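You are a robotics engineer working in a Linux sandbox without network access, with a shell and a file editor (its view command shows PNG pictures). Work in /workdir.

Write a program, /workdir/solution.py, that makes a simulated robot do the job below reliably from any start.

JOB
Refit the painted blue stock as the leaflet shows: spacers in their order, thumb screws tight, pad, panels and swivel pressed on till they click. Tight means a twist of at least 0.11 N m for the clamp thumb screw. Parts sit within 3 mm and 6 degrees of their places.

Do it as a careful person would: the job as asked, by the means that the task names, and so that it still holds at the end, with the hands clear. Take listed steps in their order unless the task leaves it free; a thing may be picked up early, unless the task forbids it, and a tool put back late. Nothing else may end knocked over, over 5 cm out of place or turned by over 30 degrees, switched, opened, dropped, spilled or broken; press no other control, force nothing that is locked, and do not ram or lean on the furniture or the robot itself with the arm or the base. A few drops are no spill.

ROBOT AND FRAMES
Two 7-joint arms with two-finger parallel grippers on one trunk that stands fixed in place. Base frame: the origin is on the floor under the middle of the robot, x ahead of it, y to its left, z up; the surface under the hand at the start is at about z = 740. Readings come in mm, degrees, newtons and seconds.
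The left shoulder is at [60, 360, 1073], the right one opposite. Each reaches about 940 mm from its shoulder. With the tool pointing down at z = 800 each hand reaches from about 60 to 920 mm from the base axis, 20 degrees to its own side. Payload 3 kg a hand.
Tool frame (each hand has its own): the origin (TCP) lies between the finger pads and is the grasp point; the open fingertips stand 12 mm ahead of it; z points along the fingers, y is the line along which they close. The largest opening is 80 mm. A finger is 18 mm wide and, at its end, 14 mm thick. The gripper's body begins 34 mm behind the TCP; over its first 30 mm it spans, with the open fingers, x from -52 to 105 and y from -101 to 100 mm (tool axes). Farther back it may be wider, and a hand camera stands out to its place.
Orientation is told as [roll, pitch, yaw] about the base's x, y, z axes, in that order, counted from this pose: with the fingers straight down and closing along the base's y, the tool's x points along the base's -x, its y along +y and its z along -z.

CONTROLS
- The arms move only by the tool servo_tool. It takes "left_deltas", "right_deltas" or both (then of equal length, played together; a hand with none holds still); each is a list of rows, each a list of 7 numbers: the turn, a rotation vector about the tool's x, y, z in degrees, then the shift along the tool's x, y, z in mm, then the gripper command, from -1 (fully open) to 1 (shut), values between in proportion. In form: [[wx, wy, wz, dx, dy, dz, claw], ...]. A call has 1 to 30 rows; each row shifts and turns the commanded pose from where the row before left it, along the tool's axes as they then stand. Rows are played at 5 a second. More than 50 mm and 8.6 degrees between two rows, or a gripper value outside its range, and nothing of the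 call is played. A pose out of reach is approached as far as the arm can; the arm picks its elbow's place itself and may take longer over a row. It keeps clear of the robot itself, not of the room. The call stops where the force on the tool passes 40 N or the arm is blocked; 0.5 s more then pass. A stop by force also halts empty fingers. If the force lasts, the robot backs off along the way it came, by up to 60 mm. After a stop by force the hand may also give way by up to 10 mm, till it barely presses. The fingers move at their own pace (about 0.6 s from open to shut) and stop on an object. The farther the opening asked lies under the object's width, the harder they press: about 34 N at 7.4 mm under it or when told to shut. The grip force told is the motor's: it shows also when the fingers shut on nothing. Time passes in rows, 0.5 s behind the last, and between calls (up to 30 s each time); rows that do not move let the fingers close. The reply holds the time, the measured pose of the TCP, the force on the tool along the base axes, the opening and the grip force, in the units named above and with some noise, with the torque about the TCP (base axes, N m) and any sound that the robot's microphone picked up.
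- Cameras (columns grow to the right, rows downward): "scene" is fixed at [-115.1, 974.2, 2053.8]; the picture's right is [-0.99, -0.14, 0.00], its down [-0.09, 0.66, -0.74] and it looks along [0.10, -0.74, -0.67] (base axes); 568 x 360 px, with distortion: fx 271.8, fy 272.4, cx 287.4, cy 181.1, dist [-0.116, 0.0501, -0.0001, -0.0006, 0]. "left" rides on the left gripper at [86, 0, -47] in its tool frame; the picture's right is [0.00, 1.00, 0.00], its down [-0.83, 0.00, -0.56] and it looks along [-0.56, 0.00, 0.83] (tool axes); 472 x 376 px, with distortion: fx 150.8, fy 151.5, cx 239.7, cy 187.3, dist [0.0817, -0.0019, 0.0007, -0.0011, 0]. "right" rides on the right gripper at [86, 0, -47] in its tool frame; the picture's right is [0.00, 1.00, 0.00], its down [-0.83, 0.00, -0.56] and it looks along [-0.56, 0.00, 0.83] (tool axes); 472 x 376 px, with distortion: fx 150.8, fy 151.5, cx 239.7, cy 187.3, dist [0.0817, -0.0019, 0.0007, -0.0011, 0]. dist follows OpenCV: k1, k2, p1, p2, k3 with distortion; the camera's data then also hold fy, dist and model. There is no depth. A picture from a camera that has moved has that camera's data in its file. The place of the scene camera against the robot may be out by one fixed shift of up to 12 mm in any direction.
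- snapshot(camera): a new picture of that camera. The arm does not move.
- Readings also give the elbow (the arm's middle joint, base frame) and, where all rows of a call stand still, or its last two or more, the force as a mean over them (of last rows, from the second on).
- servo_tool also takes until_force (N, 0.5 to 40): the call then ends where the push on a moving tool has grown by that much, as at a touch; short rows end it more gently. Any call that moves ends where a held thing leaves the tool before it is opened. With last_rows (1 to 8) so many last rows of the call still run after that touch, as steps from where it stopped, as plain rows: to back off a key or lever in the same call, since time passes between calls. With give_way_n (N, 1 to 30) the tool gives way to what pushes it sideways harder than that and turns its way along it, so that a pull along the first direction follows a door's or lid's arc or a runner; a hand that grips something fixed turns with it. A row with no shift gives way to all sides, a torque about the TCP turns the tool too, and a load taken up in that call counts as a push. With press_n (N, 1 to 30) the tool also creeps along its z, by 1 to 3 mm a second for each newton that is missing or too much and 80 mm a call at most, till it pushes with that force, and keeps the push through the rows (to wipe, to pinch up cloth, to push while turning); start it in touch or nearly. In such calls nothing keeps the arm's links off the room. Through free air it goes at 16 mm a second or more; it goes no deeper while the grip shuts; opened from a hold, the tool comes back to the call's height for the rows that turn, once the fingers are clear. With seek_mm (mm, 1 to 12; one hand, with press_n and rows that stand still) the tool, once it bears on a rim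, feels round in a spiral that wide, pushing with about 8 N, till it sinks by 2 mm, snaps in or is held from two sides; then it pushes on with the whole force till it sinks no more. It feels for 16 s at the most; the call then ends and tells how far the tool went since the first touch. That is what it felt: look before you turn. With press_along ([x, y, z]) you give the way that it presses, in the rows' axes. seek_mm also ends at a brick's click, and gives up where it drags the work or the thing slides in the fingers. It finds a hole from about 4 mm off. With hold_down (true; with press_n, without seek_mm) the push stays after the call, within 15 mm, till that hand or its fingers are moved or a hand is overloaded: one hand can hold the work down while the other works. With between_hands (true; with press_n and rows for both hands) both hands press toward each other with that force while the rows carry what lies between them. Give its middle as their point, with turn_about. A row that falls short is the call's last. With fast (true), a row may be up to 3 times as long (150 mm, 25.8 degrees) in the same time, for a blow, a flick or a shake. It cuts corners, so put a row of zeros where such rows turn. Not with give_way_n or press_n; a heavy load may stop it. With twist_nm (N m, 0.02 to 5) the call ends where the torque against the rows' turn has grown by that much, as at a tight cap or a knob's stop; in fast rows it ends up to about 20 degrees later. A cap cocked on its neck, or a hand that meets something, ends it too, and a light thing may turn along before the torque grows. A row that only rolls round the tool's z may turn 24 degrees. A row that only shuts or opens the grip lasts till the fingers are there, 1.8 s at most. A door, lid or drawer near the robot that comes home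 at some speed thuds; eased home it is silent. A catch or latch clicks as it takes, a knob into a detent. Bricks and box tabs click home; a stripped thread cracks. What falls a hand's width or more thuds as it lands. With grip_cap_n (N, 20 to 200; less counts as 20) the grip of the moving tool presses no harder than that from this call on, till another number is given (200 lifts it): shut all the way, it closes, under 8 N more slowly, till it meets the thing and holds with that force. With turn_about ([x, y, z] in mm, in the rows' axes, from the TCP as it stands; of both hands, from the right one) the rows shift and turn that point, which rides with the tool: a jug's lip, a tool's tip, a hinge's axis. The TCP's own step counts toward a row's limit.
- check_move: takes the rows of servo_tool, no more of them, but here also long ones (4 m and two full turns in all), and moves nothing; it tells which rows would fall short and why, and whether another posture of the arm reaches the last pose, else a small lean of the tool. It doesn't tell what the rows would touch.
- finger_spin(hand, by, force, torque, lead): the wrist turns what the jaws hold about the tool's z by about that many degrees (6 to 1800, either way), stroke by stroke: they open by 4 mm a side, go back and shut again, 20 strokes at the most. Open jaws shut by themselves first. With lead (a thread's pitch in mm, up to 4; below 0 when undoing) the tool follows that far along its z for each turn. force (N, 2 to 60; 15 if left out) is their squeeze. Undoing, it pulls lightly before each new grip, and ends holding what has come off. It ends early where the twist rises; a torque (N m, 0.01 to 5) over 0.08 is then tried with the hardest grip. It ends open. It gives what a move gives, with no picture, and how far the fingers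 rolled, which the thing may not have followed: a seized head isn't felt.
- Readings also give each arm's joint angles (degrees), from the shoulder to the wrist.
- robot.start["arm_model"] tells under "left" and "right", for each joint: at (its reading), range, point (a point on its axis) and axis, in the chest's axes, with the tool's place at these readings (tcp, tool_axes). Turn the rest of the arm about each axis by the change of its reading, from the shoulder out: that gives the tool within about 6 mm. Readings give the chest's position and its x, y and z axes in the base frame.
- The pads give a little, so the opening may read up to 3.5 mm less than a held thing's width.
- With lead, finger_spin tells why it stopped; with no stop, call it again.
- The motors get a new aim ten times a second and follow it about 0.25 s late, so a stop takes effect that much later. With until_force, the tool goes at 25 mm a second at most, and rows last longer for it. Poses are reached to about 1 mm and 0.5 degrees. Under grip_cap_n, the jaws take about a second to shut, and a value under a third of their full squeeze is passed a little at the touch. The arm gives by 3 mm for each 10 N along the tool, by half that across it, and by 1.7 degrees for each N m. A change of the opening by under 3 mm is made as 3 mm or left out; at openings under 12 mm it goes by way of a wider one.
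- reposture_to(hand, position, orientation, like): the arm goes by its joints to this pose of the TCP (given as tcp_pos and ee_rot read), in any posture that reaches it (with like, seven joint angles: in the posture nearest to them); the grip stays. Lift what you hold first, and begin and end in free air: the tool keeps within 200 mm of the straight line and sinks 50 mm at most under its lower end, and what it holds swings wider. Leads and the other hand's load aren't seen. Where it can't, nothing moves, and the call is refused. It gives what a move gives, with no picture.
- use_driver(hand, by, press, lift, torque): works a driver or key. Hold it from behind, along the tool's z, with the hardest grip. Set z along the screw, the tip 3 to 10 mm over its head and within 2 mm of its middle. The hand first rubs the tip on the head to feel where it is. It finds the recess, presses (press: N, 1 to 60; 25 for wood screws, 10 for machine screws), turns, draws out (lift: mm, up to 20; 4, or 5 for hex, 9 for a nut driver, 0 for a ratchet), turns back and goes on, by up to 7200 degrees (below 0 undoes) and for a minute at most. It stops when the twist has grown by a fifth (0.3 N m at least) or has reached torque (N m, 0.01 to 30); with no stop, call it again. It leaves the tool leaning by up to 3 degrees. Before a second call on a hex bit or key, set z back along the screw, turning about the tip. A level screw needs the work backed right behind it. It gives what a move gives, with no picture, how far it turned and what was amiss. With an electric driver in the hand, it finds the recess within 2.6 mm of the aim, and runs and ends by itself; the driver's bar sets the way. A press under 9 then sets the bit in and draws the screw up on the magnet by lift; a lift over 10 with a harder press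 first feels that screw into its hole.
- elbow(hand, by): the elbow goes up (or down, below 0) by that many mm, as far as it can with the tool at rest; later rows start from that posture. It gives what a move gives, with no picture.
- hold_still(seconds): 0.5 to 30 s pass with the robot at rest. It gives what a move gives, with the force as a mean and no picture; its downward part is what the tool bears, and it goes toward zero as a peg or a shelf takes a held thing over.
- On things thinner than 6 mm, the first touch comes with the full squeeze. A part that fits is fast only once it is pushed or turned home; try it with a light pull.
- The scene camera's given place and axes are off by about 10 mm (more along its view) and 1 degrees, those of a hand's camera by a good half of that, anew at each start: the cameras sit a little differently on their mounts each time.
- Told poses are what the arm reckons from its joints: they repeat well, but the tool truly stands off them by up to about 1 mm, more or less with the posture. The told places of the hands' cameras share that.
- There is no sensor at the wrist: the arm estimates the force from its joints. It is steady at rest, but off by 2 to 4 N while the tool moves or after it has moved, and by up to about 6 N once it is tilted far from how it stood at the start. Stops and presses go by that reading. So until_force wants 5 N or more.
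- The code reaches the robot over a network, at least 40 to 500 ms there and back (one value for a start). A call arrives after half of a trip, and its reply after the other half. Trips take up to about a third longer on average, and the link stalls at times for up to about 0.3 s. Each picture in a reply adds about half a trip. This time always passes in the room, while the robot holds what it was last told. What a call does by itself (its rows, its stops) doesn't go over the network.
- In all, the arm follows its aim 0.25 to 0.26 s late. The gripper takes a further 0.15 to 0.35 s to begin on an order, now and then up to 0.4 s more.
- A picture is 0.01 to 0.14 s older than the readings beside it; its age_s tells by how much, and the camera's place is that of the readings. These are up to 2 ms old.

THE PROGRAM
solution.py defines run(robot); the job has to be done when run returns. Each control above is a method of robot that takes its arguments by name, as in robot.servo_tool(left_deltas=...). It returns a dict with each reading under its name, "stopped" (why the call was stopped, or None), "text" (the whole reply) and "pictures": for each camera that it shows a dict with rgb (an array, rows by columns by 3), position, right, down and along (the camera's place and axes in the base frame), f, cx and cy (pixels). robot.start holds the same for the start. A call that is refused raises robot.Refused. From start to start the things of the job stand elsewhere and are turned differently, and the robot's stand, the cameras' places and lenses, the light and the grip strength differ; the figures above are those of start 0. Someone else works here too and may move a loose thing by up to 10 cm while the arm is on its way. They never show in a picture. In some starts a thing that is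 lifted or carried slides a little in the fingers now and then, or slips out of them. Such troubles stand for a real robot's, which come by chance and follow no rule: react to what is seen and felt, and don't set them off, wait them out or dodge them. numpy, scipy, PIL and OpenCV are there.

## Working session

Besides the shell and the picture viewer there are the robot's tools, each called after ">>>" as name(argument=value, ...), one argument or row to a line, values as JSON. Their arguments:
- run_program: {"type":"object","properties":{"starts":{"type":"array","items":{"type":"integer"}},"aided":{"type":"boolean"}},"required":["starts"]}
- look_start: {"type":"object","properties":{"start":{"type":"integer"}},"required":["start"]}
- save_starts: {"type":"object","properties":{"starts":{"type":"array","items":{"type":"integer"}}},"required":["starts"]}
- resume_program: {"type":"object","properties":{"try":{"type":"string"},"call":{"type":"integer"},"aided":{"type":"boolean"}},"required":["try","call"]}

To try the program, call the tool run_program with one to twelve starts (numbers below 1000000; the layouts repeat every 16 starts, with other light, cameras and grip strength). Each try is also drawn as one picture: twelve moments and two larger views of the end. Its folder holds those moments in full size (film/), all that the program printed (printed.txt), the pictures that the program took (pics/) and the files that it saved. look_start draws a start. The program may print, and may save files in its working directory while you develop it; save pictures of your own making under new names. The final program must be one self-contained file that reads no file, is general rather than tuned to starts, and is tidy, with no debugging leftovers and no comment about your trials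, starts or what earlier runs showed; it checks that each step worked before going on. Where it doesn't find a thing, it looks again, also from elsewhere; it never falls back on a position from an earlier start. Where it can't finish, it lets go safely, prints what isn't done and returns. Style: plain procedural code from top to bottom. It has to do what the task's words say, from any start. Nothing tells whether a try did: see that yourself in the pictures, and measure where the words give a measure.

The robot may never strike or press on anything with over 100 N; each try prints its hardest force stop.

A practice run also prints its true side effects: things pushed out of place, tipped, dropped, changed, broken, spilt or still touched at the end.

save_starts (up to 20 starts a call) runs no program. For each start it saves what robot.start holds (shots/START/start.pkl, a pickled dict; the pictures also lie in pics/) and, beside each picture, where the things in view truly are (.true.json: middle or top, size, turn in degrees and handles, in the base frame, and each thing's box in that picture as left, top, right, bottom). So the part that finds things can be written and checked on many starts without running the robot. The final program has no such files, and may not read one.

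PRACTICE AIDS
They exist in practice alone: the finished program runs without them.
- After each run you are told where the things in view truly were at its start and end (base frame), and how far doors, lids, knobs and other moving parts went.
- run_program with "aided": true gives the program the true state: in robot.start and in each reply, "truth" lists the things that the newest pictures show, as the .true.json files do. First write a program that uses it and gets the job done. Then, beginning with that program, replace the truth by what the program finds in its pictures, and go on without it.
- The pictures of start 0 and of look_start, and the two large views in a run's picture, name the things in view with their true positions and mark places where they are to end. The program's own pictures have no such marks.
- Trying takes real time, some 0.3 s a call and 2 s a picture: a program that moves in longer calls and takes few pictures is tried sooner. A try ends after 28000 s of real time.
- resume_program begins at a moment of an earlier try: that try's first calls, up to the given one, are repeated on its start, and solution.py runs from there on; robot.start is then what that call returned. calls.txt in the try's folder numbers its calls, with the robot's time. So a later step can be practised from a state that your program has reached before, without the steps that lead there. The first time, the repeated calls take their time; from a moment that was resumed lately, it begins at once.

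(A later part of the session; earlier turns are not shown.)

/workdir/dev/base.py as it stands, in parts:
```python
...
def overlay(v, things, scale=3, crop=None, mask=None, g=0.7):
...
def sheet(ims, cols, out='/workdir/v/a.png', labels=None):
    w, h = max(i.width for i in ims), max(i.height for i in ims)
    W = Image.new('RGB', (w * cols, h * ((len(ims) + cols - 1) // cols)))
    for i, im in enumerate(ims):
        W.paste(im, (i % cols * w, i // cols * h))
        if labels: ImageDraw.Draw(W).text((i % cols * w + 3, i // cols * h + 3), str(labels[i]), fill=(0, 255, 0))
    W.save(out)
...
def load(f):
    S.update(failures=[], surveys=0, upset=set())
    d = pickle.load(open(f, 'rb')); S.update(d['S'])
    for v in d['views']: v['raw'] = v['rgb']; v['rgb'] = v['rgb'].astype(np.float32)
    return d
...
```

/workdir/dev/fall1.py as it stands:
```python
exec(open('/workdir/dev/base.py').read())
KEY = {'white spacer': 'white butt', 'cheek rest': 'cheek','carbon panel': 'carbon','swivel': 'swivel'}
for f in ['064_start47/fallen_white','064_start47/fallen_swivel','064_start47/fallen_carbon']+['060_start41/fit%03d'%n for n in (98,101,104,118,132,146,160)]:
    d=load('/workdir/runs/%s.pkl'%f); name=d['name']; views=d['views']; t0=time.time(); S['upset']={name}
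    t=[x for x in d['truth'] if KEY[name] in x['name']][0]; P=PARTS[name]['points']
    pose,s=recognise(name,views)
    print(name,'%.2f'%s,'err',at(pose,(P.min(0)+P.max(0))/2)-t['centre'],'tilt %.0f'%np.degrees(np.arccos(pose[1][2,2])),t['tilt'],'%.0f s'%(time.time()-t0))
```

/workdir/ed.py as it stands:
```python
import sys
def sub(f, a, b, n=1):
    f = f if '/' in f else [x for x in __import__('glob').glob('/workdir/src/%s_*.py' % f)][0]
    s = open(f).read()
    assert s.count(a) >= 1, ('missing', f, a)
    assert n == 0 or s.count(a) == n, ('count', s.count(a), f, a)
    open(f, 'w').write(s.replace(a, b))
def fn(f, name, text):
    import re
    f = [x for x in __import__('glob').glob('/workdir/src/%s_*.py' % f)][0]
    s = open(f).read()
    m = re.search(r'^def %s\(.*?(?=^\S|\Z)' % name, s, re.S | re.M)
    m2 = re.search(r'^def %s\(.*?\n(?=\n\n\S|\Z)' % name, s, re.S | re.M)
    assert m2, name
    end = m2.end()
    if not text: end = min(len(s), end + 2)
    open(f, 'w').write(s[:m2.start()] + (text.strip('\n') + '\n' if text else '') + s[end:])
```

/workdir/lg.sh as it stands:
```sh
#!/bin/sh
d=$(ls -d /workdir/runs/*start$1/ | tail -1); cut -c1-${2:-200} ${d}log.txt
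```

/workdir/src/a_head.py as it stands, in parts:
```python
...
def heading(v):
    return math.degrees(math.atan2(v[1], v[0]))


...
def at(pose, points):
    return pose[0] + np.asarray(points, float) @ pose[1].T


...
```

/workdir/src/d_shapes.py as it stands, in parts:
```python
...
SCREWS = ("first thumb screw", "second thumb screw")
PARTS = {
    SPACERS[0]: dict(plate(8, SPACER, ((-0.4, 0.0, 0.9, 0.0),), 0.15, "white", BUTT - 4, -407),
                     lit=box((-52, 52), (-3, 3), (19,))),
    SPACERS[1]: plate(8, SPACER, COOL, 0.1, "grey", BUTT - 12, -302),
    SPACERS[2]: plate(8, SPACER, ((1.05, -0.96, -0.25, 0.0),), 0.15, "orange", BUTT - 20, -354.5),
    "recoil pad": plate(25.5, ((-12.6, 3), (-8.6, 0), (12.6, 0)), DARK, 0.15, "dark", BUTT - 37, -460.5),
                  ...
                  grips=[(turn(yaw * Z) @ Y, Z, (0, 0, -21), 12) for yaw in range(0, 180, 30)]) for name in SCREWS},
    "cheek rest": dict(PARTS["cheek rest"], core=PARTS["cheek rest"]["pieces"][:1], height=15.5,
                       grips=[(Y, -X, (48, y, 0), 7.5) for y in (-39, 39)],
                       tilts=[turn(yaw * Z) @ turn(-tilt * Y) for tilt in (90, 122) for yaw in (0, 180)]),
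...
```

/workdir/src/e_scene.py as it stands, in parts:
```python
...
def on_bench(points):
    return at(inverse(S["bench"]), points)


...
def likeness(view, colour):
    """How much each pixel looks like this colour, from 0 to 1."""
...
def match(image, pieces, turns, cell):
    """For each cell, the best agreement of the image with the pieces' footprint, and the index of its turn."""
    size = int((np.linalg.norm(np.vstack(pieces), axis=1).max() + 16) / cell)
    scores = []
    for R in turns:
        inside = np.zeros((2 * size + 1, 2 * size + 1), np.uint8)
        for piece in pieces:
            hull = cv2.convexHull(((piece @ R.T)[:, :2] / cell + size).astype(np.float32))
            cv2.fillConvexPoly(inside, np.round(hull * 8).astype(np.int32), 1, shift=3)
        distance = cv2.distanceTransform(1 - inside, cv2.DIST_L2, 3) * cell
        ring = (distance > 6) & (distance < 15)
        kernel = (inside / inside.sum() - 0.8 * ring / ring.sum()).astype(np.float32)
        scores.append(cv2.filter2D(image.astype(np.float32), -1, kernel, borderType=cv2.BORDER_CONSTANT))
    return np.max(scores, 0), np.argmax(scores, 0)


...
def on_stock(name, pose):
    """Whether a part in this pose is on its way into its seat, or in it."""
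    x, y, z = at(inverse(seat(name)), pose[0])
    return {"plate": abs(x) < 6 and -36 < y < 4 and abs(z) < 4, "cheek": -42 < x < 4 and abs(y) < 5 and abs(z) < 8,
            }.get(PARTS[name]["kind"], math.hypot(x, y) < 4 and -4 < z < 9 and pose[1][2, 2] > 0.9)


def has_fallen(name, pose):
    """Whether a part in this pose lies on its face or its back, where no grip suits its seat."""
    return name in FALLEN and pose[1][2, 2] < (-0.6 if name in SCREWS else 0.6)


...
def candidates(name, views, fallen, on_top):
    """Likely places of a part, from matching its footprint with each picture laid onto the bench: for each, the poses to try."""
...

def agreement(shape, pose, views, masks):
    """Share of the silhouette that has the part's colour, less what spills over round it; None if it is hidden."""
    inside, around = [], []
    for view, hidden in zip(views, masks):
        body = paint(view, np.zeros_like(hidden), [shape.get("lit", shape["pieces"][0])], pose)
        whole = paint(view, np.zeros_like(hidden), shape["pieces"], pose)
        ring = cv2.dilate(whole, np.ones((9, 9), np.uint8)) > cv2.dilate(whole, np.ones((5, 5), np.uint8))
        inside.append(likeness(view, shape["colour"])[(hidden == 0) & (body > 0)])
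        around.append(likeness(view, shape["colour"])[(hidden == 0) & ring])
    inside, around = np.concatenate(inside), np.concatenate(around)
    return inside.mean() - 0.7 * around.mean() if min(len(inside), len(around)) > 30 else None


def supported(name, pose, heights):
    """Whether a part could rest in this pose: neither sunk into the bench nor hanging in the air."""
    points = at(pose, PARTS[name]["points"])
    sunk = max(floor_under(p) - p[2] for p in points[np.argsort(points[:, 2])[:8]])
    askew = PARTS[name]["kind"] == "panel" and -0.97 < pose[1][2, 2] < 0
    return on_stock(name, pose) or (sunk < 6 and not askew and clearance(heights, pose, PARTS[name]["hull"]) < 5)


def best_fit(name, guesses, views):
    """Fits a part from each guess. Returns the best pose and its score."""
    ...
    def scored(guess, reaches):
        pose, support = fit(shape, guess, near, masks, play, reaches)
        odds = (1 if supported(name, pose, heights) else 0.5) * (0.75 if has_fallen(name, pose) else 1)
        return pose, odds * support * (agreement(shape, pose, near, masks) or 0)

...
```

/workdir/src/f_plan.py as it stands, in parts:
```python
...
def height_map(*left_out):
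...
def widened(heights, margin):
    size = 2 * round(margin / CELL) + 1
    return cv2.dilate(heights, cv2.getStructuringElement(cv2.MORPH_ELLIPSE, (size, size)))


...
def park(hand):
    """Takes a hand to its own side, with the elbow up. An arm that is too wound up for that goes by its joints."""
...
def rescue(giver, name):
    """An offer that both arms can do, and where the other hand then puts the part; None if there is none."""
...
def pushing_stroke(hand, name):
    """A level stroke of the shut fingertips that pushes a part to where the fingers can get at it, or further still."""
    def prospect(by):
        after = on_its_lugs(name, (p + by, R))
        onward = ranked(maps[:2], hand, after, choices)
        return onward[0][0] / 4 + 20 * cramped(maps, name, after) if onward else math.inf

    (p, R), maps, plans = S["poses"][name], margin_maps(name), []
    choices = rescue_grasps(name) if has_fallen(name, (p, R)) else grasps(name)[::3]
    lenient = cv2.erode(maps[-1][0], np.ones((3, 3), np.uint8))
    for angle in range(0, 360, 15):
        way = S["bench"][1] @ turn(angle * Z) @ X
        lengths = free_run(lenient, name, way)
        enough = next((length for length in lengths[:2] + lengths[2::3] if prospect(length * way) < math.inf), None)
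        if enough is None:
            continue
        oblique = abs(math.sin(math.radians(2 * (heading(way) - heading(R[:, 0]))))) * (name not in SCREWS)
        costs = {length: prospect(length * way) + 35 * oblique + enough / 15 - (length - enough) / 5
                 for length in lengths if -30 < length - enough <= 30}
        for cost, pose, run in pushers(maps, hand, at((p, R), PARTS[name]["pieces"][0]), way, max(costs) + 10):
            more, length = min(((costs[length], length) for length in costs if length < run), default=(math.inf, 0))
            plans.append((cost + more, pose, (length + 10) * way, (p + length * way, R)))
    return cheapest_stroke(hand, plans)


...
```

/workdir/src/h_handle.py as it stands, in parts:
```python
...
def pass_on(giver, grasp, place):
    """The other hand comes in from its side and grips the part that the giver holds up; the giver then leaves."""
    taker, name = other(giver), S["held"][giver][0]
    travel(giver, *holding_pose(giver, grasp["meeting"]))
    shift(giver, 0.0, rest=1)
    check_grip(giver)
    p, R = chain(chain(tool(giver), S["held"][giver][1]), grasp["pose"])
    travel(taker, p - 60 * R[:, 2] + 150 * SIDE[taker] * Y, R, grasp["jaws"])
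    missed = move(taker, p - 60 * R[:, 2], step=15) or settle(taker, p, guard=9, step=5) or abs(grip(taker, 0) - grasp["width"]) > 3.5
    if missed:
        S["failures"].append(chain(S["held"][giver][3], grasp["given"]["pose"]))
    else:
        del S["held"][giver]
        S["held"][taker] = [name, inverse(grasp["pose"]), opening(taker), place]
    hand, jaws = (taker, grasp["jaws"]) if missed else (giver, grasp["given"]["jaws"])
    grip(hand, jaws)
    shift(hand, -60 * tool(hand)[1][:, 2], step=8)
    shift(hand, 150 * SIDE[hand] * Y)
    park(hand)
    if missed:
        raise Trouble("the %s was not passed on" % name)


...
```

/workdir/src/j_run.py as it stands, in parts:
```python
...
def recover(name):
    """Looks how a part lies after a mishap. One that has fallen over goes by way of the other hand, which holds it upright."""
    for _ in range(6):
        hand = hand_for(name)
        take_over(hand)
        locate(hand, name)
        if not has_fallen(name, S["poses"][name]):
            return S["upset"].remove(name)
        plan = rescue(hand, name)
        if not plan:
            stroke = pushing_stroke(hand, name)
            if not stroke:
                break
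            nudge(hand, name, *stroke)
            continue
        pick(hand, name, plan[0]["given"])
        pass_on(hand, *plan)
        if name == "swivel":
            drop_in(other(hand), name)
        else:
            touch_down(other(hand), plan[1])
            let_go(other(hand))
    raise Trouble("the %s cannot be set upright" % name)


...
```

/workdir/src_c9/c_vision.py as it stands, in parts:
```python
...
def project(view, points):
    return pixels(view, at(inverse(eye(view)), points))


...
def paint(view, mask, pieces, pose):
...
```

```bash
cd /workdir && ./lg.sh 41 230
```

```text
 577   799 PART cheek rest real 323
 577   799   recover cheek rest
 589   811    fit cheek rest score -0.00 at [-143.4  -48.6  767. ] yaw 0.4 tilt 2.4 | err [ 64.2  30.2 -23. ] true yaw -90.0 tilt 122 pics [1]
 589   811    fit cheek rest score 0.20 at [-172.1  -77.7  773.5] yaw 179.8 tilt 13.3 | err [-12.7   1.1  -9.9] true yaw -90.0 tilt 122 pics [1]
 589   811    fit cheek rest score 0.48 at [-169.9  -77.6  767.9] yaw 179.7 tilt 121.6 | err [ 0.5  1.1 -0.3] true yaw -90.0 tilt 122 pics [1]
 602   828    fit cheek rest score 0.50 at [-168.9  -77.6  769.8] yaw 179.6 tilt 125.3 | err [0.2 1.2 0.7] true yaw -90.0 tilt 122 pics [4]
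 602   828    fit cheek rest score 0.33 at [-174.6  -77.1  768.8] yaw 0.0 tilt 2.8 | err [ 32.9   1.6 -19. ] true yaw -90.0 tilt 122 pics [4]
 602   828    fit cheek rest score 0.50 at [-168.9  -77.6  769.8] yaw 179.6 tilt 125.3 | err [0.1 1.2 0.7] true yaw -90.0 tilt 122 pics [4]
 604   828       unreachable : row 3, 4, 5, 6, 7, 8, 9, 10, 11 (row 3: the arm would meet the other arm; short by 97.0 mm and 12.0 degrees;
 606   828       unreachable : row 3, 4, 5, 6, 7, 8, 9, 10, 11 (row 3: the arm would meet the other arm; short by 97.0 mm and 12.0 degrees;
 608   828       unreachable : row 3, 4, 5, 6, 7, 8 (row 3: the arm would meet the other arm; short by 97.0 mm and 12.0 degrees; no clear p
 610   828       unreachable : row 3, 4, 5, 6, 7, 8 (row 3: the arm would meet the other arm; short by 97.0 mm and 12.0 degrees; no clear p
 612   828       unreachable : row 3, 4, 5, 6, 7, 8 (row 3: the arm would meet the other arm; short by 97.0 mm and 12.0 degrees; no clear p
 614   828       unreachable : row 3, 4, 5, 6, 7, 8 (row 3: the arm would meet the other arm; short by 97.0 mm and 12.0 degrees; no clear p
 616   828       unreachable : row 3, 4, 5, 6, 7, 8 (row 3: the arm would meet the other arm; short by 97.0 mm and 12.0 degrees; no clear p
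 618   828       unreachable : row 3, 4, 5, 6, 7, 8 (row 3: the arm would meet the other arm; short by 97.0 mm and 12.0 degrees; no clear p
 620   828       unreachable : row 3, 4, 5, 6, 7, 8, 9, 10, 11, 12 (row 3: the arm would meet the other arm; short by 97.0 mm and 12.0 degr
 622   828       unreachable : row 3, 4, 5, 6, 7, 8, 9, 10, 11, 12 (row 3: the arm would meet the other arm; short by 97.0 mm and 12.0 degr
 624   828       unreachable : row 5, 6, 7, 8, 9, 10 (row 5: the arm would meet the other arm; short by 88.0 mm and 28.0 degrees; no clear 
 626   828       unreachable : row 5, 6, 7, 8, 9, 10 (row 5: the arm would meet the other arm; short by 88.0 mm and 28.0 degrees; no clear 
 627   828   nudge cheek rest from [-167.3 -175.2  766. ] (array([ 0., -0.,  0.]), -0.13516207516369252) by [ 0.1 50.   0. ]
 635   892      feel right [ 0.1 50.   0. ] went 50.6 at [-167.8 -124.5  765.6] F [-0.6  1.3 -1.2] 
 650   908    fit cheek rest score 0.49 at [-170.1  -39.3  768.2] yaw -178.8 tilt 122.2 | err [ 1.1  1.1 -0.2] true yaw -88.0 tilt 122 pics [8]
 650   908    fit cheek rest score 0.38 at [-171.2  -38.   771.1] yaw -178.4 tilt 11.1 | err [-10.9   2.  -13.2] true yaw -88.0 tilt 122 pics [8]
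 650   908    fit cheek rest score 0.49 at [-170.1  -39.3  768.2] yaw -178.9 tilt 122.2 | err [ 1.1  1.1 -0.2] true yaw -88.0 tilt 122 pics [8]
 652   908       unreachable : row 3, 4, 5, 6, 7, 8 (row 3: the arm would meet the other arm; short by 191.0 mm and 23.0 degrees; no clear 
 654   908       unreachable : row 3, 4, 5, 6, 7, 8, 9, 10, 11 (row 3: the arm would meet the other arm; short by 191.0 mm and 23.0 degrees
 656   908       unreachable : row 3, 4, 5, 6, 7, 8 (row 3: the arm would meet the other arm; short by 191.0 mm and 23.0 degrees; no clear 
 658   908       unreachable : row 3, 4, 5, 6, 7, 8, 9, 10, 11 (row 3: the arm would meet the other arm; short by 191.0 mm and 23.0 degrees
 660   908       unreachable : row 3, 4, 5, 6, 7, 8 (row 3: the arm would meet the other arm; short by 191.0 mm and 23.0 degrees; no clear 
 662   908       unreachable : row 3, 4, 5, 6, 7, 8 (row 3: the arm would meet the other arm; short by 191.0 mm and 23.0 degrees; no clear 
 664   908       unreachable : row 3, 4, 5, 6, 7, 8 (row 3: the arm would meet the other arm; short by 191.0 mm and 23.0 degrees; no clear 
 666   908       unreachable : row 3, 4, 5, 6, 7, 8, 9, 10, 11, 12 (row 3: the arm would meet the other arm; short by 191.0 mm and 23.0 deg
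 668   908       unreachable : row 3, 4, 5, 6, 7, 8 (row 3: the arm would meet the other arm; short by 191.0 mm and 23.0 degrees; no clear 
 670   908       unreachable : row 3, 4, 5, 6, 7, 8, 9, 10, 11, 12 (row 3: the arm would meet the other arm; short by 191.0 mm and 23.0 deg
 672   908       unreachable : row 4, 5, 6, 7, 8, 9, 10 (row 4: the arm would meet the other arm; short by 16.0 mm and 5.0 degrees; no clea
 674   908       unreachable : row 4, 5, 6, 7, 8, 9, 10 (row 4: the arm would meet the other arm; short by 16.0 mm and 5.0 degrees; no clea
 675   908   nudge cheek rest from [-233.4  -39.2  766. ] (array([ 0., -0.,  0.]), 89.86483792483634) by [50.  -0.1  0. ]
 682   968      feel right [50.  -0.1  0. ] went 49.1 at [-184.3  -38.9  765.5] F [-3.2  0.3 -0.4] 
 698   984    fit cheek rest score 0.30 at [-138.8  -38.9  770.6] yaw -179.7 tilt 116.9 | err [-5.6  1.6  1.3] true yaw -90.0 tilt 90 pics [12]
 698   984    fit cheek rest score 0.45 at [-140.6  -37.4  776.7] yaw -179.6 tilt 12.9 | err [-20.2   3.   -8.9] true yaw -90.0 tilt 90 pics [12]
 698   984    fit cheek rest score 0.47 at [-143.1  -38.8  767.7] yaw -131.9 tilt 89.7 | err [1.  1.6 1.1] true yaw -90.0 tilt 90 pics [12]
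 699   984   nudge cheek rest from [-200.2   18.4  766. ] (array([ 0., -0.,  0.]), 44.86483792483631) by [ 35.3 -35.4   0. ]
 707  1028      feel right [ 35.3 -35.4   0. ] went 30.4 at [-178.5   -3.   765.8] F [-3.7  1.9  0.1] stop
 725  1047    fit cheek rest score 0.29 at [-135.1  -41.3  766.2] yaw 21.6 tilt 90.2 | err [ 2.2  1.3 -0.4] true yaw -94.0 tilt 90 pics [16]
 725  1047    fit cheek rest score 0.21 at [-130.8  -42.   771.5] yaw 176.5 tilt 5.8 | err [-17.9   2.1 -17.2] true yaw -94.0 tilt 90 pics [16]
 725  1047    fit cheek rest score 0.30 at [-132.6  -41.5  773. ] yaw 176.2 tilt 120.8 | err [-7.8  1.9  2.9] true yaw -94.0 tilt 90 pics [16]
 727  1047       unreachable : row 3, 4, 5, 6, 7, 8 (row 3: the arm would meet the other arm; short by 26.0 mm and 3.0 degrees; no clear po
 729  1047       unreachable : row 3, 4, 5, 6, 7, 8, 9, 10, 11 (row 3: the arm would meet the other arm; short by 26.0 mm and 3.0 degrees; 
 731  1047       unreachable : row 3, 4, 5, 6, 7, 8 (row 3: the arm would meet the other arm; short by 26.0 mm and 3.0 degrees; no clear po
 733  1047       unreachable : row 3, 4, 5, 6, 7, 8, 9, 10, 11 (row 3: the arm would meet the other arm; short by 26.0 mm and 3.0 degrees; 
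 735  1047       unreachable : row 3, 4, 5, 6, 7, 8 (row 3: the arm would meet the other arm; short by 26.0 mm and 3.0 degrees; no clear po
 737  1047       unreachable : row 3, 4, 5, 6, 7, 8 (row 3: the arm would meet the other arm; short by 26.0 mm and 3.0 degrees; no clear po
 739  1047       unreachable : row 3, 4, 5, 6, 7, 8 (row 3: the arm would meet the other arm; short by 26.0 mm and 3.0 degrees; no clear po
 741  1047       unreachable : row 3, 4, 5, 6, 7, 8, 9, 10, 11, 12 (row 3: the arm would meet the other arm; short by 26.0 mm and 3.0 degre
 743  1047       unreachable : row 3, 4, 5, 6, 7, 8 (row 3: the arm would meet the other arm; short by 26.0 mm and 3.0 degrees; no clear po
 745  1047       unreachable : row 3, 4, 5, 6, 7, 8, 9, 10, 11, 12 (row 3: the arm would meet the other arm; short by 26.0 mm and 3.0 degre
 747  1047       unreachable : row 5, 6, 7, 8, 9, 10 (row 5: the arm would meet the other arm; short by 25.0 mm and 8.0 degrees; no clear p
 749  1047       unreachable : row 5, 6, 7, 8, 9, 10 (row 5: the arm would meet the other arm; short by 25.0 mm and 8.0 degrees; no clear p
 750  1047   nudge cheek rest from [-94.1 -41.6 772.4] (array([ 0., -0.,  0.]), -0.13516207516369252) by [-50.    0.1   0. ]
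 756  1101      feel right [-50.    0.1   0. ] went 50.1 at [-144.2  -41.8  771.8] F [-2.7  0.2 -1. ] 
 773  1117    fit cheek rest score 0.34 at [-168.4  -41.1  769.8] yaw -179.6 tilt 120.5 | err [-7.5  1.5 -0.2] true yaw -90.0 tilt 90 pics [20]
 773  1117    fit cheek rest score 0.23 at [-171.4  -41.3  767.1] yaw -0.3 tilt 3.5 | err [ 26.2   1.2 -25.4] true yaw -90.0 tilt 90 pics [20]
 773  1117    fit cheek rest score 0.33 at [-168.3  -41.1  770.3] yaw -179.5 tilt 122.1 | err [-8.   1.5 -0. ] true yaw -90.0 tilt 90 pics [20]
 775  1117       unreachable : row 3, 4, 5, 6, 7, 8 (row 3: the arm would meet the other arm; short by 146.0 mm and 18.0 degrees; no clear 
 777  1117       unreachable : row 3, 4, 5, 6, 7, 8, 9, 10, 11 (row 3: the arm would meet the other arm; short by 146.0 mm and 18.0 degrees
 779  1117       unreachable : row 3, 4, 5, 6, 7, 8 (row 3: the arm would meet the other arm; short by 146.0 mm and 18.0 degrees; no clear 
 781  1117       unreachable : row 3, 4, 5, 6, 7, 8, 9, 10, 11 (row 3: the arm would meet the other arm; short by 146.0 mm and 18.0 degrees
 783  1117       unreachable : row 3, 4, 5, 6, 7, 8 (row 3: the arm would meet the other arm; short by 146.0 mm and 18.0 degrees; no clear 
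 785  1117       unreachable : row 3, 4, 5, 6, 7, 8 (row 3: the arm would meet the other arm; short by 146.0 mm and 18.0 degrees; no clear 
 787  1117       unreachable : row 3, 4, 5, 6, 7, 8 (row 3: the arm would meet the other arm; short by 146.0 mm and 18.0 degrees; no clear 
 789  1117       unreachable : row 3, 4, 5, 6, 7, 8, 9, 10, 11, 12 (row 3: the arm would meet the other arm; short by 146.0 mm and 18.0 deg
 791  1117       unreachable : row 3, 4, 5, 6, 7, 8 (row 3: the arm would meet the other arm; short by 146.0 mm and 18.0 degrees; no clear 
 793  1117       unreachable : row 3, 4, 5, 6, 7, 8, 9, 10, 11, 12 (row 3: the arm would meet the other arm; short by 146.0 mm and 18.0 deg
 795  1117       unreachable : row 5, 6, 7, 8, 9, 10 (row 5: the arm would meet the other arm; short by 110.0 mm and 35.0 degrees; no clear
 797  1117       unreachable : row 5, 6, 7, 8, 9, 10 (row 5: the arm would meet the other arm; short by 110.0 mm and 35.0 degrees; no clear
 798  1117   nudge cheek rest from [-229.8  -41.1  766. ] (array([ 0., -0.,  0.]), 89.86483792483634) by [50.  -0.1  0. ]
 803  1174      feel right [50.  -0.1  0. ] went 49.0 at [-180.8  -41.   765.8] F [-2.4  0.6 -0.1] 
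 821  1193    fit cheek rest score 0.41 at [-137.5  -40.4  769.8] yaw 179.7 tilt 107.9 | err [-3.8  1.2  2. ] true yaw -90.0 tilt 90 pics [24]
 821  1193    fit cheek rest score 0.27 at [-135.6  -40.3  774.1] yaw -179.8 tilt 13.1 | err [-18.1   1.2 -22.4] true yaw -90.0 tilt 90 pics [24]
 821  1193    fit cheek rest score 0.41 at [-137.5  -40.4  769.8] yaw 179.8 tilt 108.0 | err [-3.8  1.2  2. ] true yaw -90.0 tilt 90 pics [24]
 823  1193       unreachable : row 3, 4, 5, 6, 7, 8 (row 3: the arm would meet the other arm; short by 157.0 mm and 19.0 degrees; no clear 
 825  1193       unreachable : row 3, 4, 5, 6, 7, 8, 9, 10, 11 (row 3: the arm would meet the other arm; short by 157.0 mm and 19.0 degrees
 827  1193       unreachable : row 3, 4, 5, 6, 7, 8 (row 3: the arm would meet the other arm; short by 157.0 mm and 19.0 degrees; no clear 
 829  1193       unreachable : row 3, 4, 5, 6, 7, 8, 9, 10, 11 (row 3: the arm would meet the other arm; short by 157.0 mm and 19.0 degrees
 831  1193       unreachable : row 3, 4, 5, 6, 7, 8 (row 3: the arm would meet the other arm; short by 157.0 mm and 19.0 degrees; no clear 
 833  1193       unreachable : row 3, 4, 5, 6, 7, 8 (row 3: the arm would meet the other arm; short by 157.0 mm and 19.0 degrees; no clear 
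 835  1193       unreachable : row 3, 4, 5, 6, 7, 8 (row 3: the arm would meet the other arm; short by 157.0 mm and 19.0 degrees; no clear 
 837  1193       unreachable : row 3, 4, 5, 6, 7, 8, 9, 10, 11, 12 (row 3: the arm would meet the other arm; short by 157.0 mm and 19.0 deg
 839  1193       unreachable : row 3, 4, 5, 6, 7, 8 (row 3: the arm would meet the other arm; short by 157.0 mm and 19.0 degrees; no clear 
 841  1193       unreachable : row 3, 4, 5, 6, 7, 8, 9, 10, 11, 12 (row 3: the arm would meet the other arm; short by 157.0 mm and 19.0 deg
 843  1193       unreachable : row 5, 6, 7, 8, 9, 10 (row 5: the arm would meet the other arm; short by 112.0 mm and 36.0 degrees; no clear
 845  1193       unreachable : row 5, 6, 7, 8, 9, 10 (row 5: the arm would meet the other arm; short by 112.0 mm and 36.0 degrees; no clear
 846  1193   nudge cheek rest from [-105.3  -40.4  766. ] (array([ 0., -0.,  0.]), -0.13516207516369252) by [-50.    0.1   0. ]
 851  1246      feel right [-50.    0.1   0. ] went 48.9 at [-154.2  -40.2  765.6] F [-1.2  0.4 -1.5] 
 853  1249 TROUBLE <run_path>.Trouble: the cheek rest cannot be set upright ['f', 'refit', 'f', 'recover']
 855  1252 PART cheek rest real 731
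 855  1252   survey
 886  1289    leaflet [190. -76.   0.] -4.6 score 0.62
 886  1289   recover cheek rest
 904  1312    fit cheek rest score 0.31 at [-182.1  -40.2  767.4] yaw -177.7 tilt 97.7 | err [-2.1  1.4  0.5] true yaw -90.0 tilt 90 pics [35]
 904  1312    fit cheek rest score 0.35 at [-178.6  -40.1  773.2] yaw -179.6 tilt 1.6 | err [-19.7   1.4 -17.1] true yaw -90.0 tilt 90 pics [35]
 904  1312    fit cheek rest score 0.22 at [-187.4  -18.6  773.5] yaw 0.5 tilt 10.1 | err [ 19.9  23.3 -21.8] true yaw -90.0 tilt 90 pics [35]
 904  1312    fit cheek rest score 0.37 at [-182.6  -40.1  766.5] yaw -164.0 tilt 89.5 | err [ 0.4  1.5 -0.1] true yaw -90.0 tilt 90 pics [35]
 905  1312   nudge cheek rest from [-228.2  -52.3  766. ] (array([ 0., -0.,  0.]), 14.864837924836333) by [48.3 12.8  0. ]
 912  1357      feel right [48.3 12.8  0. ] went 51.2 at [-178.7  -39.1  765.8] F [-4.2  0.9 -1.2] 
 930  1374    fit cheek rest score 0.06 at [-144.2  -32.8  757.5] yaw 73.6 tilt 94.1 | err [ 7.2  4.8 -9.4] true yaw -75.0 tilt 90 pics [39]
 930  1374    fit cheek rest score 0.13 at [-148.   -31.6  763.8] yaw 14.6 tilt 3.0 | err [ 25.8   8.1 -28.5] true yaw -75.0 tilt 90 pics [39]
 930  1374    fit cheek rest score 0.32 at [-146.1  -31.   772.2] yaw -167.5 tilt 117.5 | err [-6.9  0.1  2.9] true yaw -75.0 tilt 90 pics [39]
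 932  1374       unreachable : row 3, 4, 5, 6, 7, 8 (row 3: the arm would meet the other arm; short by 175.0 mm and 21.0 degrees; no clear 
 934  1374       unreachable : row 3, 4, 5, 6, 7, 8, 9, 10, 11 (row 3: the arm would meet the other arm; short by 175.0 mm and 21.0 degrees
 936  1374       unreachable : row 3, 4, 5, 6, 7, 8 (row 3: the arm would meet the other arm; short by 175.0 mm and 21.0 degrees; no clear 
 938  1374       unreachable : row 3, 4, 5, 6, 7, 8, 9, 10, 11 (row 3: the arm would meet the other arm; short by 175.0 mm and 21.0 degrees
 940  1374       unreachable : row 3, 4, 5, 6, 7, 8 (row 3: the arm would meet the other arm; short by 175.0 mm and 21.0 degrees; no clear 
 942  1374       unreachable : row 3, 4, 5, 6, 7, 8 (row 3: the arm would meet the other arm; short by 175.0 mm and 21.0 degrees; no clear 
 944  1374       unreachable : row 3, 4, 5, 6, 7, 8 (row 3: the arm would meet the other arm; short by 175.0 mm and 21.0 degrees; no clear 
 946  1374       unreachable : row 3, 4, 5, 6, 7, 8, 9, 10, 11, 12 (row 3: the arm would meet the other arm; short by 175.0 mm and 21.0 deg
 948  1374       unreachable : row 3, 4, 5, 6, 7, 8 (row 3: the arm would meet the other arm; short by 175.0 mm and 21.0 degrees; no clear 
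 950  1374       unreachable : row 3, 4, 5, 6, 7, 8, 9, 10, 11, 12 (row 3: the arm would meet the other arm; short by 175.0 mm and 21.0 deg
 952  1374       unreachable : row 4, 5, 6, 7, 8, 9, 10 (row 4: the arm would meet the other arm; short by 4.0 mm and 1.0 degrees; no clear
 954  1374       unreachable : row 4, 5, 6, 7, 8, 9, 10 (row 4: the arm would meet the other arm; short by 4.0 mm and 1.0 degrees; no clear
 955  1374   nudge cheek rest from [-113.4  -22.3  766. ] (array([ 0., -0.,  0.]), 14.864837924836337) by [-48.3 -12.8   0. ]
 964  1426      feel right [-48.3 -12.8   0. ] went 49.0 at [-160.7  -35.   766.1] F [-1.7  1.4 -2.1] 
 981  1442    fit cheek rest score 0.25 at [-185.1  -40.8  772.8] yaw -164.2 tilt 113.5 | err [-5.3 -0.8  4.2] true yaw -75.0 tilt 90 pics [43]
 981  1442    fit cheek rest score 0.33 at [-185.9  -39.9  776.2] yaw -164.7 tilt 0.2 | err [-20.2  -3.7 -14.8] true yaw -75.0 tilt 90 pics [43]
 981  1442    fit cheek rest score 0.50 at [-188.4  -41.7  768.3] yaw -144.3 tilt 89.5 | err [0.7 0.9 1.7] true yaw -75.0 tilt 90 pics [43]
 982  1442   nudge cheek rest from [-229.4  -65.3  766. ] (array([ 0., -0.,  0.]), 29.864837924836326) by [43.4 24.9  0. ]
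 990  1486      feel right [43.4 24.9  0. ] went 49.9 at [-186.2  -40.4  765.9] F [-2.   0.8 -0.5] 
1008  1504    fit cheek rest score 0.49 at [-160.1  -25.7  767. ] yaw -0.6 tilt 90.8 | err [0.5 1.  0.4] true yaw -60.0 tilt 90 pics [47]
1008  1504    fit cheek rest score 0.17 at [-151.1  -35.6  775.1] yaw -150.6 tilt 1.8 | err [-12.1 -20.9 -15.4] true yaw -60.0 tilt 90 pics [47]
1008  1504    fit cheek rest score 0.49 at [-160.1  -25.7  767. ] yaw -0.7 tilt 90.8 | err [0.5 1.  0.4] true yaw -60.0 tilt 90 pics [47]
1009  1504   nudge cheek rest from [-160.2 -112.1  766. ] (array([ 0., -0.,  0.]), -0.13516207516369252) by [ 0.1 50.   0. ]
1016  1549      feel right [ 0.1 50.   0. ] went 50.8 at [-160.3  -61.2  766.7] F [-2.3 -1.1 -1.3] 
1034  1567    fit cheek rest score 0.02 at [-161.3   19.3  760.6] yaw -148.4 tilt 88.5 | err [-5.5 25.5 -6. ] true yaw -46.0 tilt 90 pics [51]
1034  1567    fit cheek rest score 0.18 at [-159.1   -6.   778.3] yaw 47.3 tilt 18.5 | err [ 13.1  17.8 -19.6] true yaw -46.0 tilt 90 pics [51]
1034  1567    fit cheek rest score 0.39 at [-155.9   -4.7  770.8] yaw -68.7 tilt 89.5 | err [0.6 1.5 4.2] true yaw -46.0 tilt 90 pics [51]
1035  1567   nudge cheek rest from [-136.2  -77.9  772.4] (array([ 0., -0.,  0.]), 104.86483792483632) by [-12.8  48.3   0. ]
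1040  1602 TROUBLE <run_path>.Trouble: the fingers did not get down beside the cheek rest ['f', 'refit', 'f', 'recover', 'f', 'nudge', 'approach']
1042  1607 PART cheek rest real 1026
1042  1607   survey
1071  1642    leaflet [190. -80.   0.] -4.6 score 0.62
1071  1642   recover cheek rest
1086  1660    fit cheek rest score 0.40 at [-155.5   -5.6  767.8] yaw 53.4 tilt 91.0 | err [1.1 1.4 1.2] true yaw -46.0 tilt 90 pics [62]
1086  1660    fit cheek rest score 0.44 at [-152.2   -4.8  774.7] yaw -136.1 tilt 2.1 | err [-13.5 -15.1 -15.3] true yaw -46.0 tilt 90 pics [62]
1086  1660    fit cheek rest score 0.41 at [-155.5   -5.6  767.8] yaw 53.4 tilt 88.9 | err [1.1 1.4 1.2] true yaw -46.0 tilt 90 pics [62]
1098  1674    stock [  1.8   3.7 785.2] yaw 0.1 err [0.1 0.9 0.2] yaw 0.0
1110  1686    fit cheek rest score 0.23 at [-154.4   -4.4  766.9] yaw 44.2 tilt 1.1 | err [ 19.4  19.2 -24.5] true yaw -46.0 tilt 90 pics [68]
1110  1686    fit cheek rest score 0.13 at [-158.3   -7.6  773.7] yaw 47.2 tilt 20.6 | err [ 13.6  15.9 -25.6] true yaw -46.0 tilt 90 pics [68]
1111  1686   pick right cheek rest cost 9.0 lean [-0.1  1.1] yaw 134 at [0.8 0.  6. ] cant 0
1113  1692    MISSING ['cheek rest']
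1113  1692 TROUBLE <run_path>.Trouble: the cheek rest has been moved ['f', 'refit', 'bring', 'fetch', 'f', 'pick', 'approach']
1115  1696 PART cheek rest real 1070
1115  1696   survey
1144  1730    leaflet [190. -80.   0.] -4.6 score 0.61
1144  1730    far cheek rest score 0.33 at [-135.3  -50.1  773.5] yaw -122.0 tilt 15.7 | err [-13.6 -14.5 -10.9] true yaw -32.0 tilt 90 pics [72]
1144  1730    far cheek rest score 0.35 at [-134.8  -54.6  768.3] yaw 56.6 tilt 91.0 | err [-0.4  1.3  1.7] true yaw -32.0 tilt 90 pics [72]
1144  1730   recover cheek rest
1159  1751    fit cheek rest score 0.38 at [-133.9  -54.6  766.6] yaw 61.3 tilt 91.2 | err [0.6 1.4 0. ] true yaw -32.0 tilt 90 pics [79]
1159  1751    fit cheek rest score 0.31 at [-127.6  -54.6  775. ] yaw -122.0 tilt 4.3 | err [ -6.3 -19.6 -14.1] true yaw -32.0 tilt 90 pics [79]
1159  1751    fit cheek rest score 0.38 at [-133.9  -54.6  766.6] yaw 60.5 tilt 91.0 | err [ 0.5  1.4 -0. ] true yaw -32.0 tilt 90 pics [79]
1161  1751       unreachable : row 3, 4, 5, 6, 7, 8 (row 3: the arm would meet the other arm; short by 128.0 mm and 15.0 degrees; no clear 
1163  1751       unreachable : row 3, 4, 5, 6, 7, 8, 9, 10, 11 (row 3: the arm would meet the other arm; short by 128.0 mm and 15.0 degrees
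1165  1751       unreachable : row 3, 4, 5, 6, 7, 8, 9, 10, 11 (row 3: the arm would meet the other arm; short by 128.0 mm and 15.0 degrees
1167  1751       unreachable : row 3, 4, 5, 6, 7, 8 (row 3: the arm would meet the other arm; short by 128.0 mm and 15.0 degrees; no clear 
1169  1751       unreachable : row 3, 4, 5, 6, 7, 8 (row 3: the arm would meet the other arm; short by 128.0 mm and 15.0 degrees; no clear 
1171  1751       unreachable : row 3, 4, 5, 6, 7, 8 (row 3: the arm would meet the other arm; short by 128.0 mm and 15.0 degrees; no clear 
1173  1751       unreachable : row 3, 4, 5, 6, 7, 8 (row 3: the arm would meet the other arm; short by 128.0 mm and 15.0 degrees; no clear 
1175  1751       unreachable : row 3, 4, 5, 6, 7, 8, 9, 10, 11, 12 (row 3: the arm would meet the other arm; short by 128.0 mm and 15.0 deg
1177  1751       unreachable : row 3, 4, 5, 6, 7, 8 (row 3: the arm would meet the other arm; short by 128.0 mm and 15.0 degrees; no clear 
1179  1751       unreachable : row 3, 4, 5, 6, 7, 8, 9, 10, 11, 12 (row 3: the arm would meet the other arm; short by 128.0 mm and 15.0 deg
1181  1751       unreachable : row 5, 6, 7, 8, 9, 10 (row 5: the arm would meet the other arm; short by 93.0 mm and 30.0 degrees; no clear 
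1183  1751       unreachable : row 5, 6, 7, 8, 9, 10 (row 5: the arm would meet the other arm; short by 93.0 mm and 30.0 degrees; no clear 
1184  1751   nudge cheek rest from [-151.3  -84.7  773. ] (array([ 0., -0.,  0.]), 59.864837924836316) by [25.1 43.2  0. ]
1191  1805      feel right [25.1 43.2  0. ] went 49.4 at [-126.5  -41.9  773.2] F [-1.  -0.6 -3.3] 
1209  1825    fit cheek rest score 0.35 at [-111.8  -14.9  768.3] yaw -81.9 tilt 87.2 | err [0.7 1.1 1.7] true yaw -30.0 tilt 90 pics [83]
1209  1825    fit cheek rest score 0.27 at [-111.4  -13.2  775.9] yaw -121.0 tilt 2.3 | err [-11.6 -16.6 -14.7] true yaw -30.0 tilt 90 pics [83]
1209  1825    fit cheek rest score 0.35 at [-111.8  -14.9  768.3] yaw -82.9 tilt 87.1 | err [0.7 1.1 1.7] true yaw -30.0 tilt 90 pics [83]
1211  1825       unreachable : row 3, 4, 5, 6, 7, 8 (row 3: the arm would meet the other arm; short by 171.0 mm and 20.0 degrees; no clear 
1213  1825       unreachable : row 3, 4, 5, 6, 7, 8 (row 3: the arm would meet the other arm; short by 171.0 mm and 20.0 degrees; no clear 
1215  1825       unreachable : row 3, 4, 5, 6, 7, 8, 9, 10, 11 (row 3: the arm would meet the other arm; short by 171.0 mm and 20.0 degrees
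1217  1825       unreachable : row 3, 4, 5, 6, 7, 8, 9, 10, 11 (row 3: the arm would meet the other arm; short by 171.0 mm and 20.0 degrees
1219  1825       unreachable : row 3, 4, 5, 6, 7, 8 (row 3: the arm would meet the other arm; short by 171.0 mm and 20.0 degrees; no clear 
1221  1825       unreachable : row 3, 4, 5, 6, 7, 8 (row 3: the arm would meet the other arm; short by 171.0 mm and 20.0 degrees; no clear 
1223  1825       unreachable : row 3, 4, 5, 6, 7, 8 (row 3: the arm would meet the other arm; short by 171.0 mm and 20.0 degrees; no clear 
1225  1825       unreachable : row 3, 4, 5, 6, 7, 8, 9, 10, 11, 12 (row 3: the arm would meet the other arm; short by 171.0 mm and 20.0 deg
1227  1825       unreachable : row 3, 4, 5, 6, 7, 8 (row 3: the arm would meet the other arm; short by 171.0 mm and 20.0 degrees; another p
1229  1825       unreachable : row 3, 4, 5, 6, 7, 8, 9, 10, 11, 12 (row 3: the arm would meet the other arm; short by 171.0 mm and 20.0 deg
1231  1825       unreachable : row 5, 6, 7, 8, 9, 10 (row 5: the arm would meet the other arm; short by 121.0 mm and 39.0 degrees; no clear
1233  1825       unreachable : row 5, 6, 7, 8, 9, 10 (row 5: the arm would meet the other arm; short by 121.0 mm and 39.0 degrees; no clear
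1234  1825   nudge cheek rest from [-111.8   56.2  777.9] (array([ 0., -0.,  0.]), -0.1351620751636915) by [ -0.1 -50.    0. ]
1238  1862 TROUBLE <run_path>.Trouble: the fingers did not get down beside the cheek rest ['f', 'refit', 'f', 'recover', 'f', 'nudge', 'approach']
```

```bash
cd /workdir && cat > dev/t1.py <<'E'
exec(open('/workdir/dev/base.py').read())
ims=[];labs=[]
for f in ['065_start41/fit062','065_start41/fit012','060_start41/fit091' ]:
    fs=glob.glob('/workdir/runs/%s.pkl'%f)
    if not fs: print(sorted(x[-10:] for x in glob.glob('/workdir/runs/060_start41/fit*'))); continue
    d=load(fs[0]); name=d['name']; views=d['views']
    for v in views[:3]:
        ims.append(overlay(v,[(PARTS[name],d['result'][0])],2,(420,330))); labs.append(f+' '+name)
sheet(ims,3,labels=labs)
E
python3 dev/t1.py
```

```text
(no output)
```

View /workdir/v/a.png

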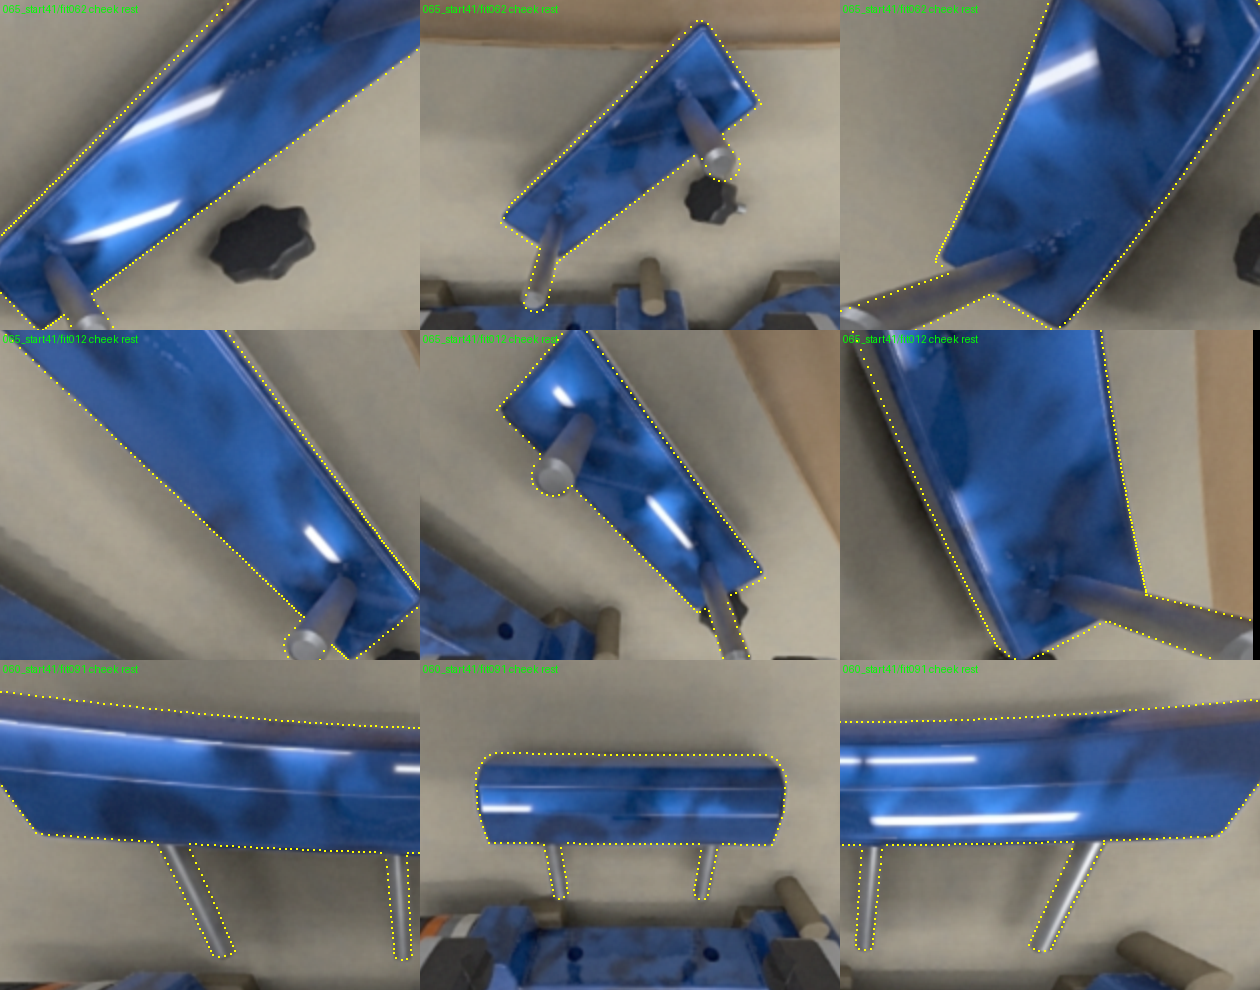

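```bash
cd /workdir && python3 - <<'E'
from ed import *
sub('e', '''(0.75 if has_fallen(name, pose) else 1)''', '''(0.75 if pose[1][2, 2] < -0.9 else 1)''')
sub('e', '''    return on_stock(name, pose) or (sunk < 6 and not askew and''', '''    allowed = 4 if has_fallen(name, pose) else 6
    return on_stock(name, pose) or (sunk < allowed and not askew and''')
sub('f', '''        oblique = abs(math.sin(math.radians(2 * (heading(way) - heading(R[:, 0]))))) * (name not in SCREWS)
''', '''        oblique = abs(math.sin(math.radians(2 * (heading(way) - edge)))) * (name not in SCREWS)
''')
sub('f', '''    lenient = cv2.erode''', '''    edge = heading(R[:, np.abs(R[2, :2]).argmin()])
    lenient = cv2.erode''')
sub('j', '''        plan = rescue(hand, name)
''', '''        park(hand)
        plan = rescue(hand, name)
''')
E
cat > dev/t2.py <<'E'
exec(open('/workdir/dev/base.py').read())
for n in (12,16,20,24,39,43,62):
    d=load('/workdir/runs/065_start41/fit%03d.pkl'%n); name=d['name']; views=d['views']
    t=[x for x in d['truth'] if 'cheek' in x['name']][0]; P=PARTS[name]['points']
    for gs in candidates(name,views,True,False):
        print(n,'cand',on_bench(gs[0][0]),'true',on_bench(np.array(t['centre'])),t['yaw'],'%.0f'%heading(gs[0][1][:,1]))
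        for g in gs:
            pose,s=best_fit(name,[g],views); print('     %.2f'%s,'tilt %.0f'%np.degrees(np.arccos(pose[1][2,2])),at(pose,(P.min(0)+P.max(0))/2)-t['centre'],supported(name,pose,widened(height_map(name),4)))
E
python3 dev/t2.py
```

```text
12 cand [-141.6   -34.04  767.5 ] true [-144.22  -40.58  791.  ] -90.0 90
     0.63 tilt 90 [1.04 1.65 1.07] True
     0.63 tilt 90 [1.03 1.64 1.07] True
     0.49 tilt 116 [-6.52  1.36  4.8 ] True
     0.49 tilt 110 [6.46 1.73 4.36] True
16 cand [-130.13  -42.18  767.5 ] true [-137.21  -42.57  791.  ] -94.0 90
     0.40 tilt 90 [ 1.18 -0.2   3.27] True
     0.40 tilt 90 [ 1.17 -0.21  3.32] True
     0.40 tilt 121 [-7.88  1.9   2.96] True
     0.09 tilt 125 [15.59  0.16 -1.85] True
20 cand [-166.32  -41.96  767.5 ] true [-173.21  -42.65  791.  ] -90.0 90
     0.40 tilt 91 [ 0.3   1.69 -1.45] True
     0.40 tilt 89 [ 0.31  1.6  -1.45] True
     0.46 tilt 121 [-7.62  1.46 -0.14] True
     0.37 tilt 113 [7.38 1.52 2.17] True
24 cand [-136.09  -41.95  767.5 ] true [-141.21  -41.57  791.  ] -90.0 90
     0.44 tilt 88 [1.28 0.98 1.35] True
     0.44 tilt 92 [1.3  0.97 1.4 ] True
     0.55 tilt 108 [-3.86  1.2   2.02] True
     0.53 tilt 107 [5.14 1.21 2.84] True
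39 cand [-145.13  -32.9   767.5 ] true [-150.23  -33.6   791.  ] -75.0 102
     0.42 tilt 90 [ 0.31  1.52 -0.64] True
     0.42 tilt 90 [ 0.27  1.51 -0.62] True
     0.43 tilt 118 [-7.05  0.11  2.9 ] True
     0.25 tilt 133 [14.05  5.86  5.52] True
43 cand [-183.77  -36.97  767.5 ] true [-189.21  -42.69  791.  ] -75.0 102
     0.67 tilt 91 [0.66 0.89 1.7 ] True
     0.67 tilt 89 [0.66 0.88 1.7 ] True
     0.33 tilt 118 [-7.06 -1.38  4.33] True
     0.28 tilt 122 [12.16  3.86  0.96] True
62 cand [-148.31   -5.95  767.5 ] true [-156.3    -6.61  791.  ] -46.0 138
     0.53 tilt 89 [1.1  1.4  1.21] True
     0.53 tilt 91 [1.08 1.38 1.19] True
     0.32 tilt 118 [-4.97 -4.76  3.51] True
     0.35 tilt 118 [ 9.32  9.2  -2.41] True
```

```bash
cd /workdir && python3 - <<'E'
from ed import *
fn('e','agreement','''
def agreement(shape, pose, views, masks):
    """Share of the silhouette that has the part's colour, less what spills over round it; None if it is hidden."""
    inside, around = [], []
    for view, hidden in zip(views, masks):
        body, whole, unlit = (paint(view, np.zeros_like(hidden), pieces, pose) for pieces in
                              ([shape.get("lit", shape["pieces"][0])], shape["pieces"], shape.get("unlit", [])))
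        ring = cv2.dilate(whole, np.ones((9, 9), np.uint8)) > cv2.dilate(whole, np.ones((5, 5), np.uint8))
        inside.append(likeness(view, shape["colour"])[(hidden == 0) & (body > unlit)])
        around.append(likeness(view, shape["colour"])[(hidden == 0) & (ring | (unlit > 0))])
    inside, around = np.concatenate(inside), np.concatenate(around)
    return inside.mean() - 0.7 * around.mean() if min(len(inside), len(around)) > 30 else None
''')
sub('d','''core=PARTS["cheek rest"]["pieces"][:1], height=15.5,
''','''core=PARTS["cheek rest"]["pieces"][:1], unlit=PARTS["cheek rest"]["pieces"][1:],
                       height=15.5,''')
sub('d','''height=15.5,                       grips''','''height=15.5, grips''')
E
python3 dev/t2.py | awk '/cand/{printf "\n%s: ",$1;next}{printf "%s@%s ",$1,$3}'; echo; python3 dev/fall1.py
```

```text
12: 0.56@90 0.56@90 0.40@116 0.45@110 
16: 0.33@90 0.33@90 0.25@121 0.09@125 
20: 0.33@91 0.33@89 0.31@121 0.31@113 
24: 0.35@88 0.35@92 0.35@108 0.39@107 
39: 0.34@90 0.33@90 0.27@118 0.23@133 
43: 0.53@91 0.53@89 0.26@118 0.24@122 
62: 0.41@89 0.41@91 0.25@118 0.29@118 
white spacer 0.68 err [0.06 0.24 0.06] tilt 90 180 1 s
swivel 0.33 err [-0.65  0.24 -0.16] tilt 72 72 8 s
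carbon panel 0.59 err [-0.4  -0.59  2.19] tilt 179 180 2 s
cheek rest 0.57 err [ 0.6   0.8  -0.19] tilt 121 122 2 s
cheek rest 0.44 err [ 1.94  1.04 -0.62] tilt 121 122 2 s
cheek rest 0.49 err [ 1.81  0.88 -1.11] tilt 121 122 2 s
cheek rest 0.46 err [ 1.45  0.78 -0.9 ] tilt 121 122 2 s
cheek rest 0.44 err [ 1.35  1.25 -0.96] tilt 121 122 2 s
cheek rest 0.44 err [ 1.56  1.25 -0.35] tilt 122 122 2 s
cheek rest 0.49 err [ 1.81  1.57 -1.12] tilt 121 122 2 s
```

```bash
cd /workdir && cat > dev/t1.py <<'E'
exec(open('/workdir/dev/base.py').read())
ims=[]
for n in (24,20):
    d=load('/workdir/runs/065_start41/fit%03d.pkl'%n); name=d['name']; views=d['views']
    for v in views[:3]:
        c=project(v,[d['result'][0][0]+20*Z])[0]; box_=(int(c[0]-130),int(c[1]-110),int(c[0]+130),int(c[1]+110))
        ims.append(Image.fromarray(v['raw']).crop(box_)); ims.append(Image.fromarray((255*likeness(v,'blue')).astype(np.uint8)).convert('RGB').crop(box_))
sheet(ims,6)
E
python3 dev/t1.py
```

```text
(no output)
```

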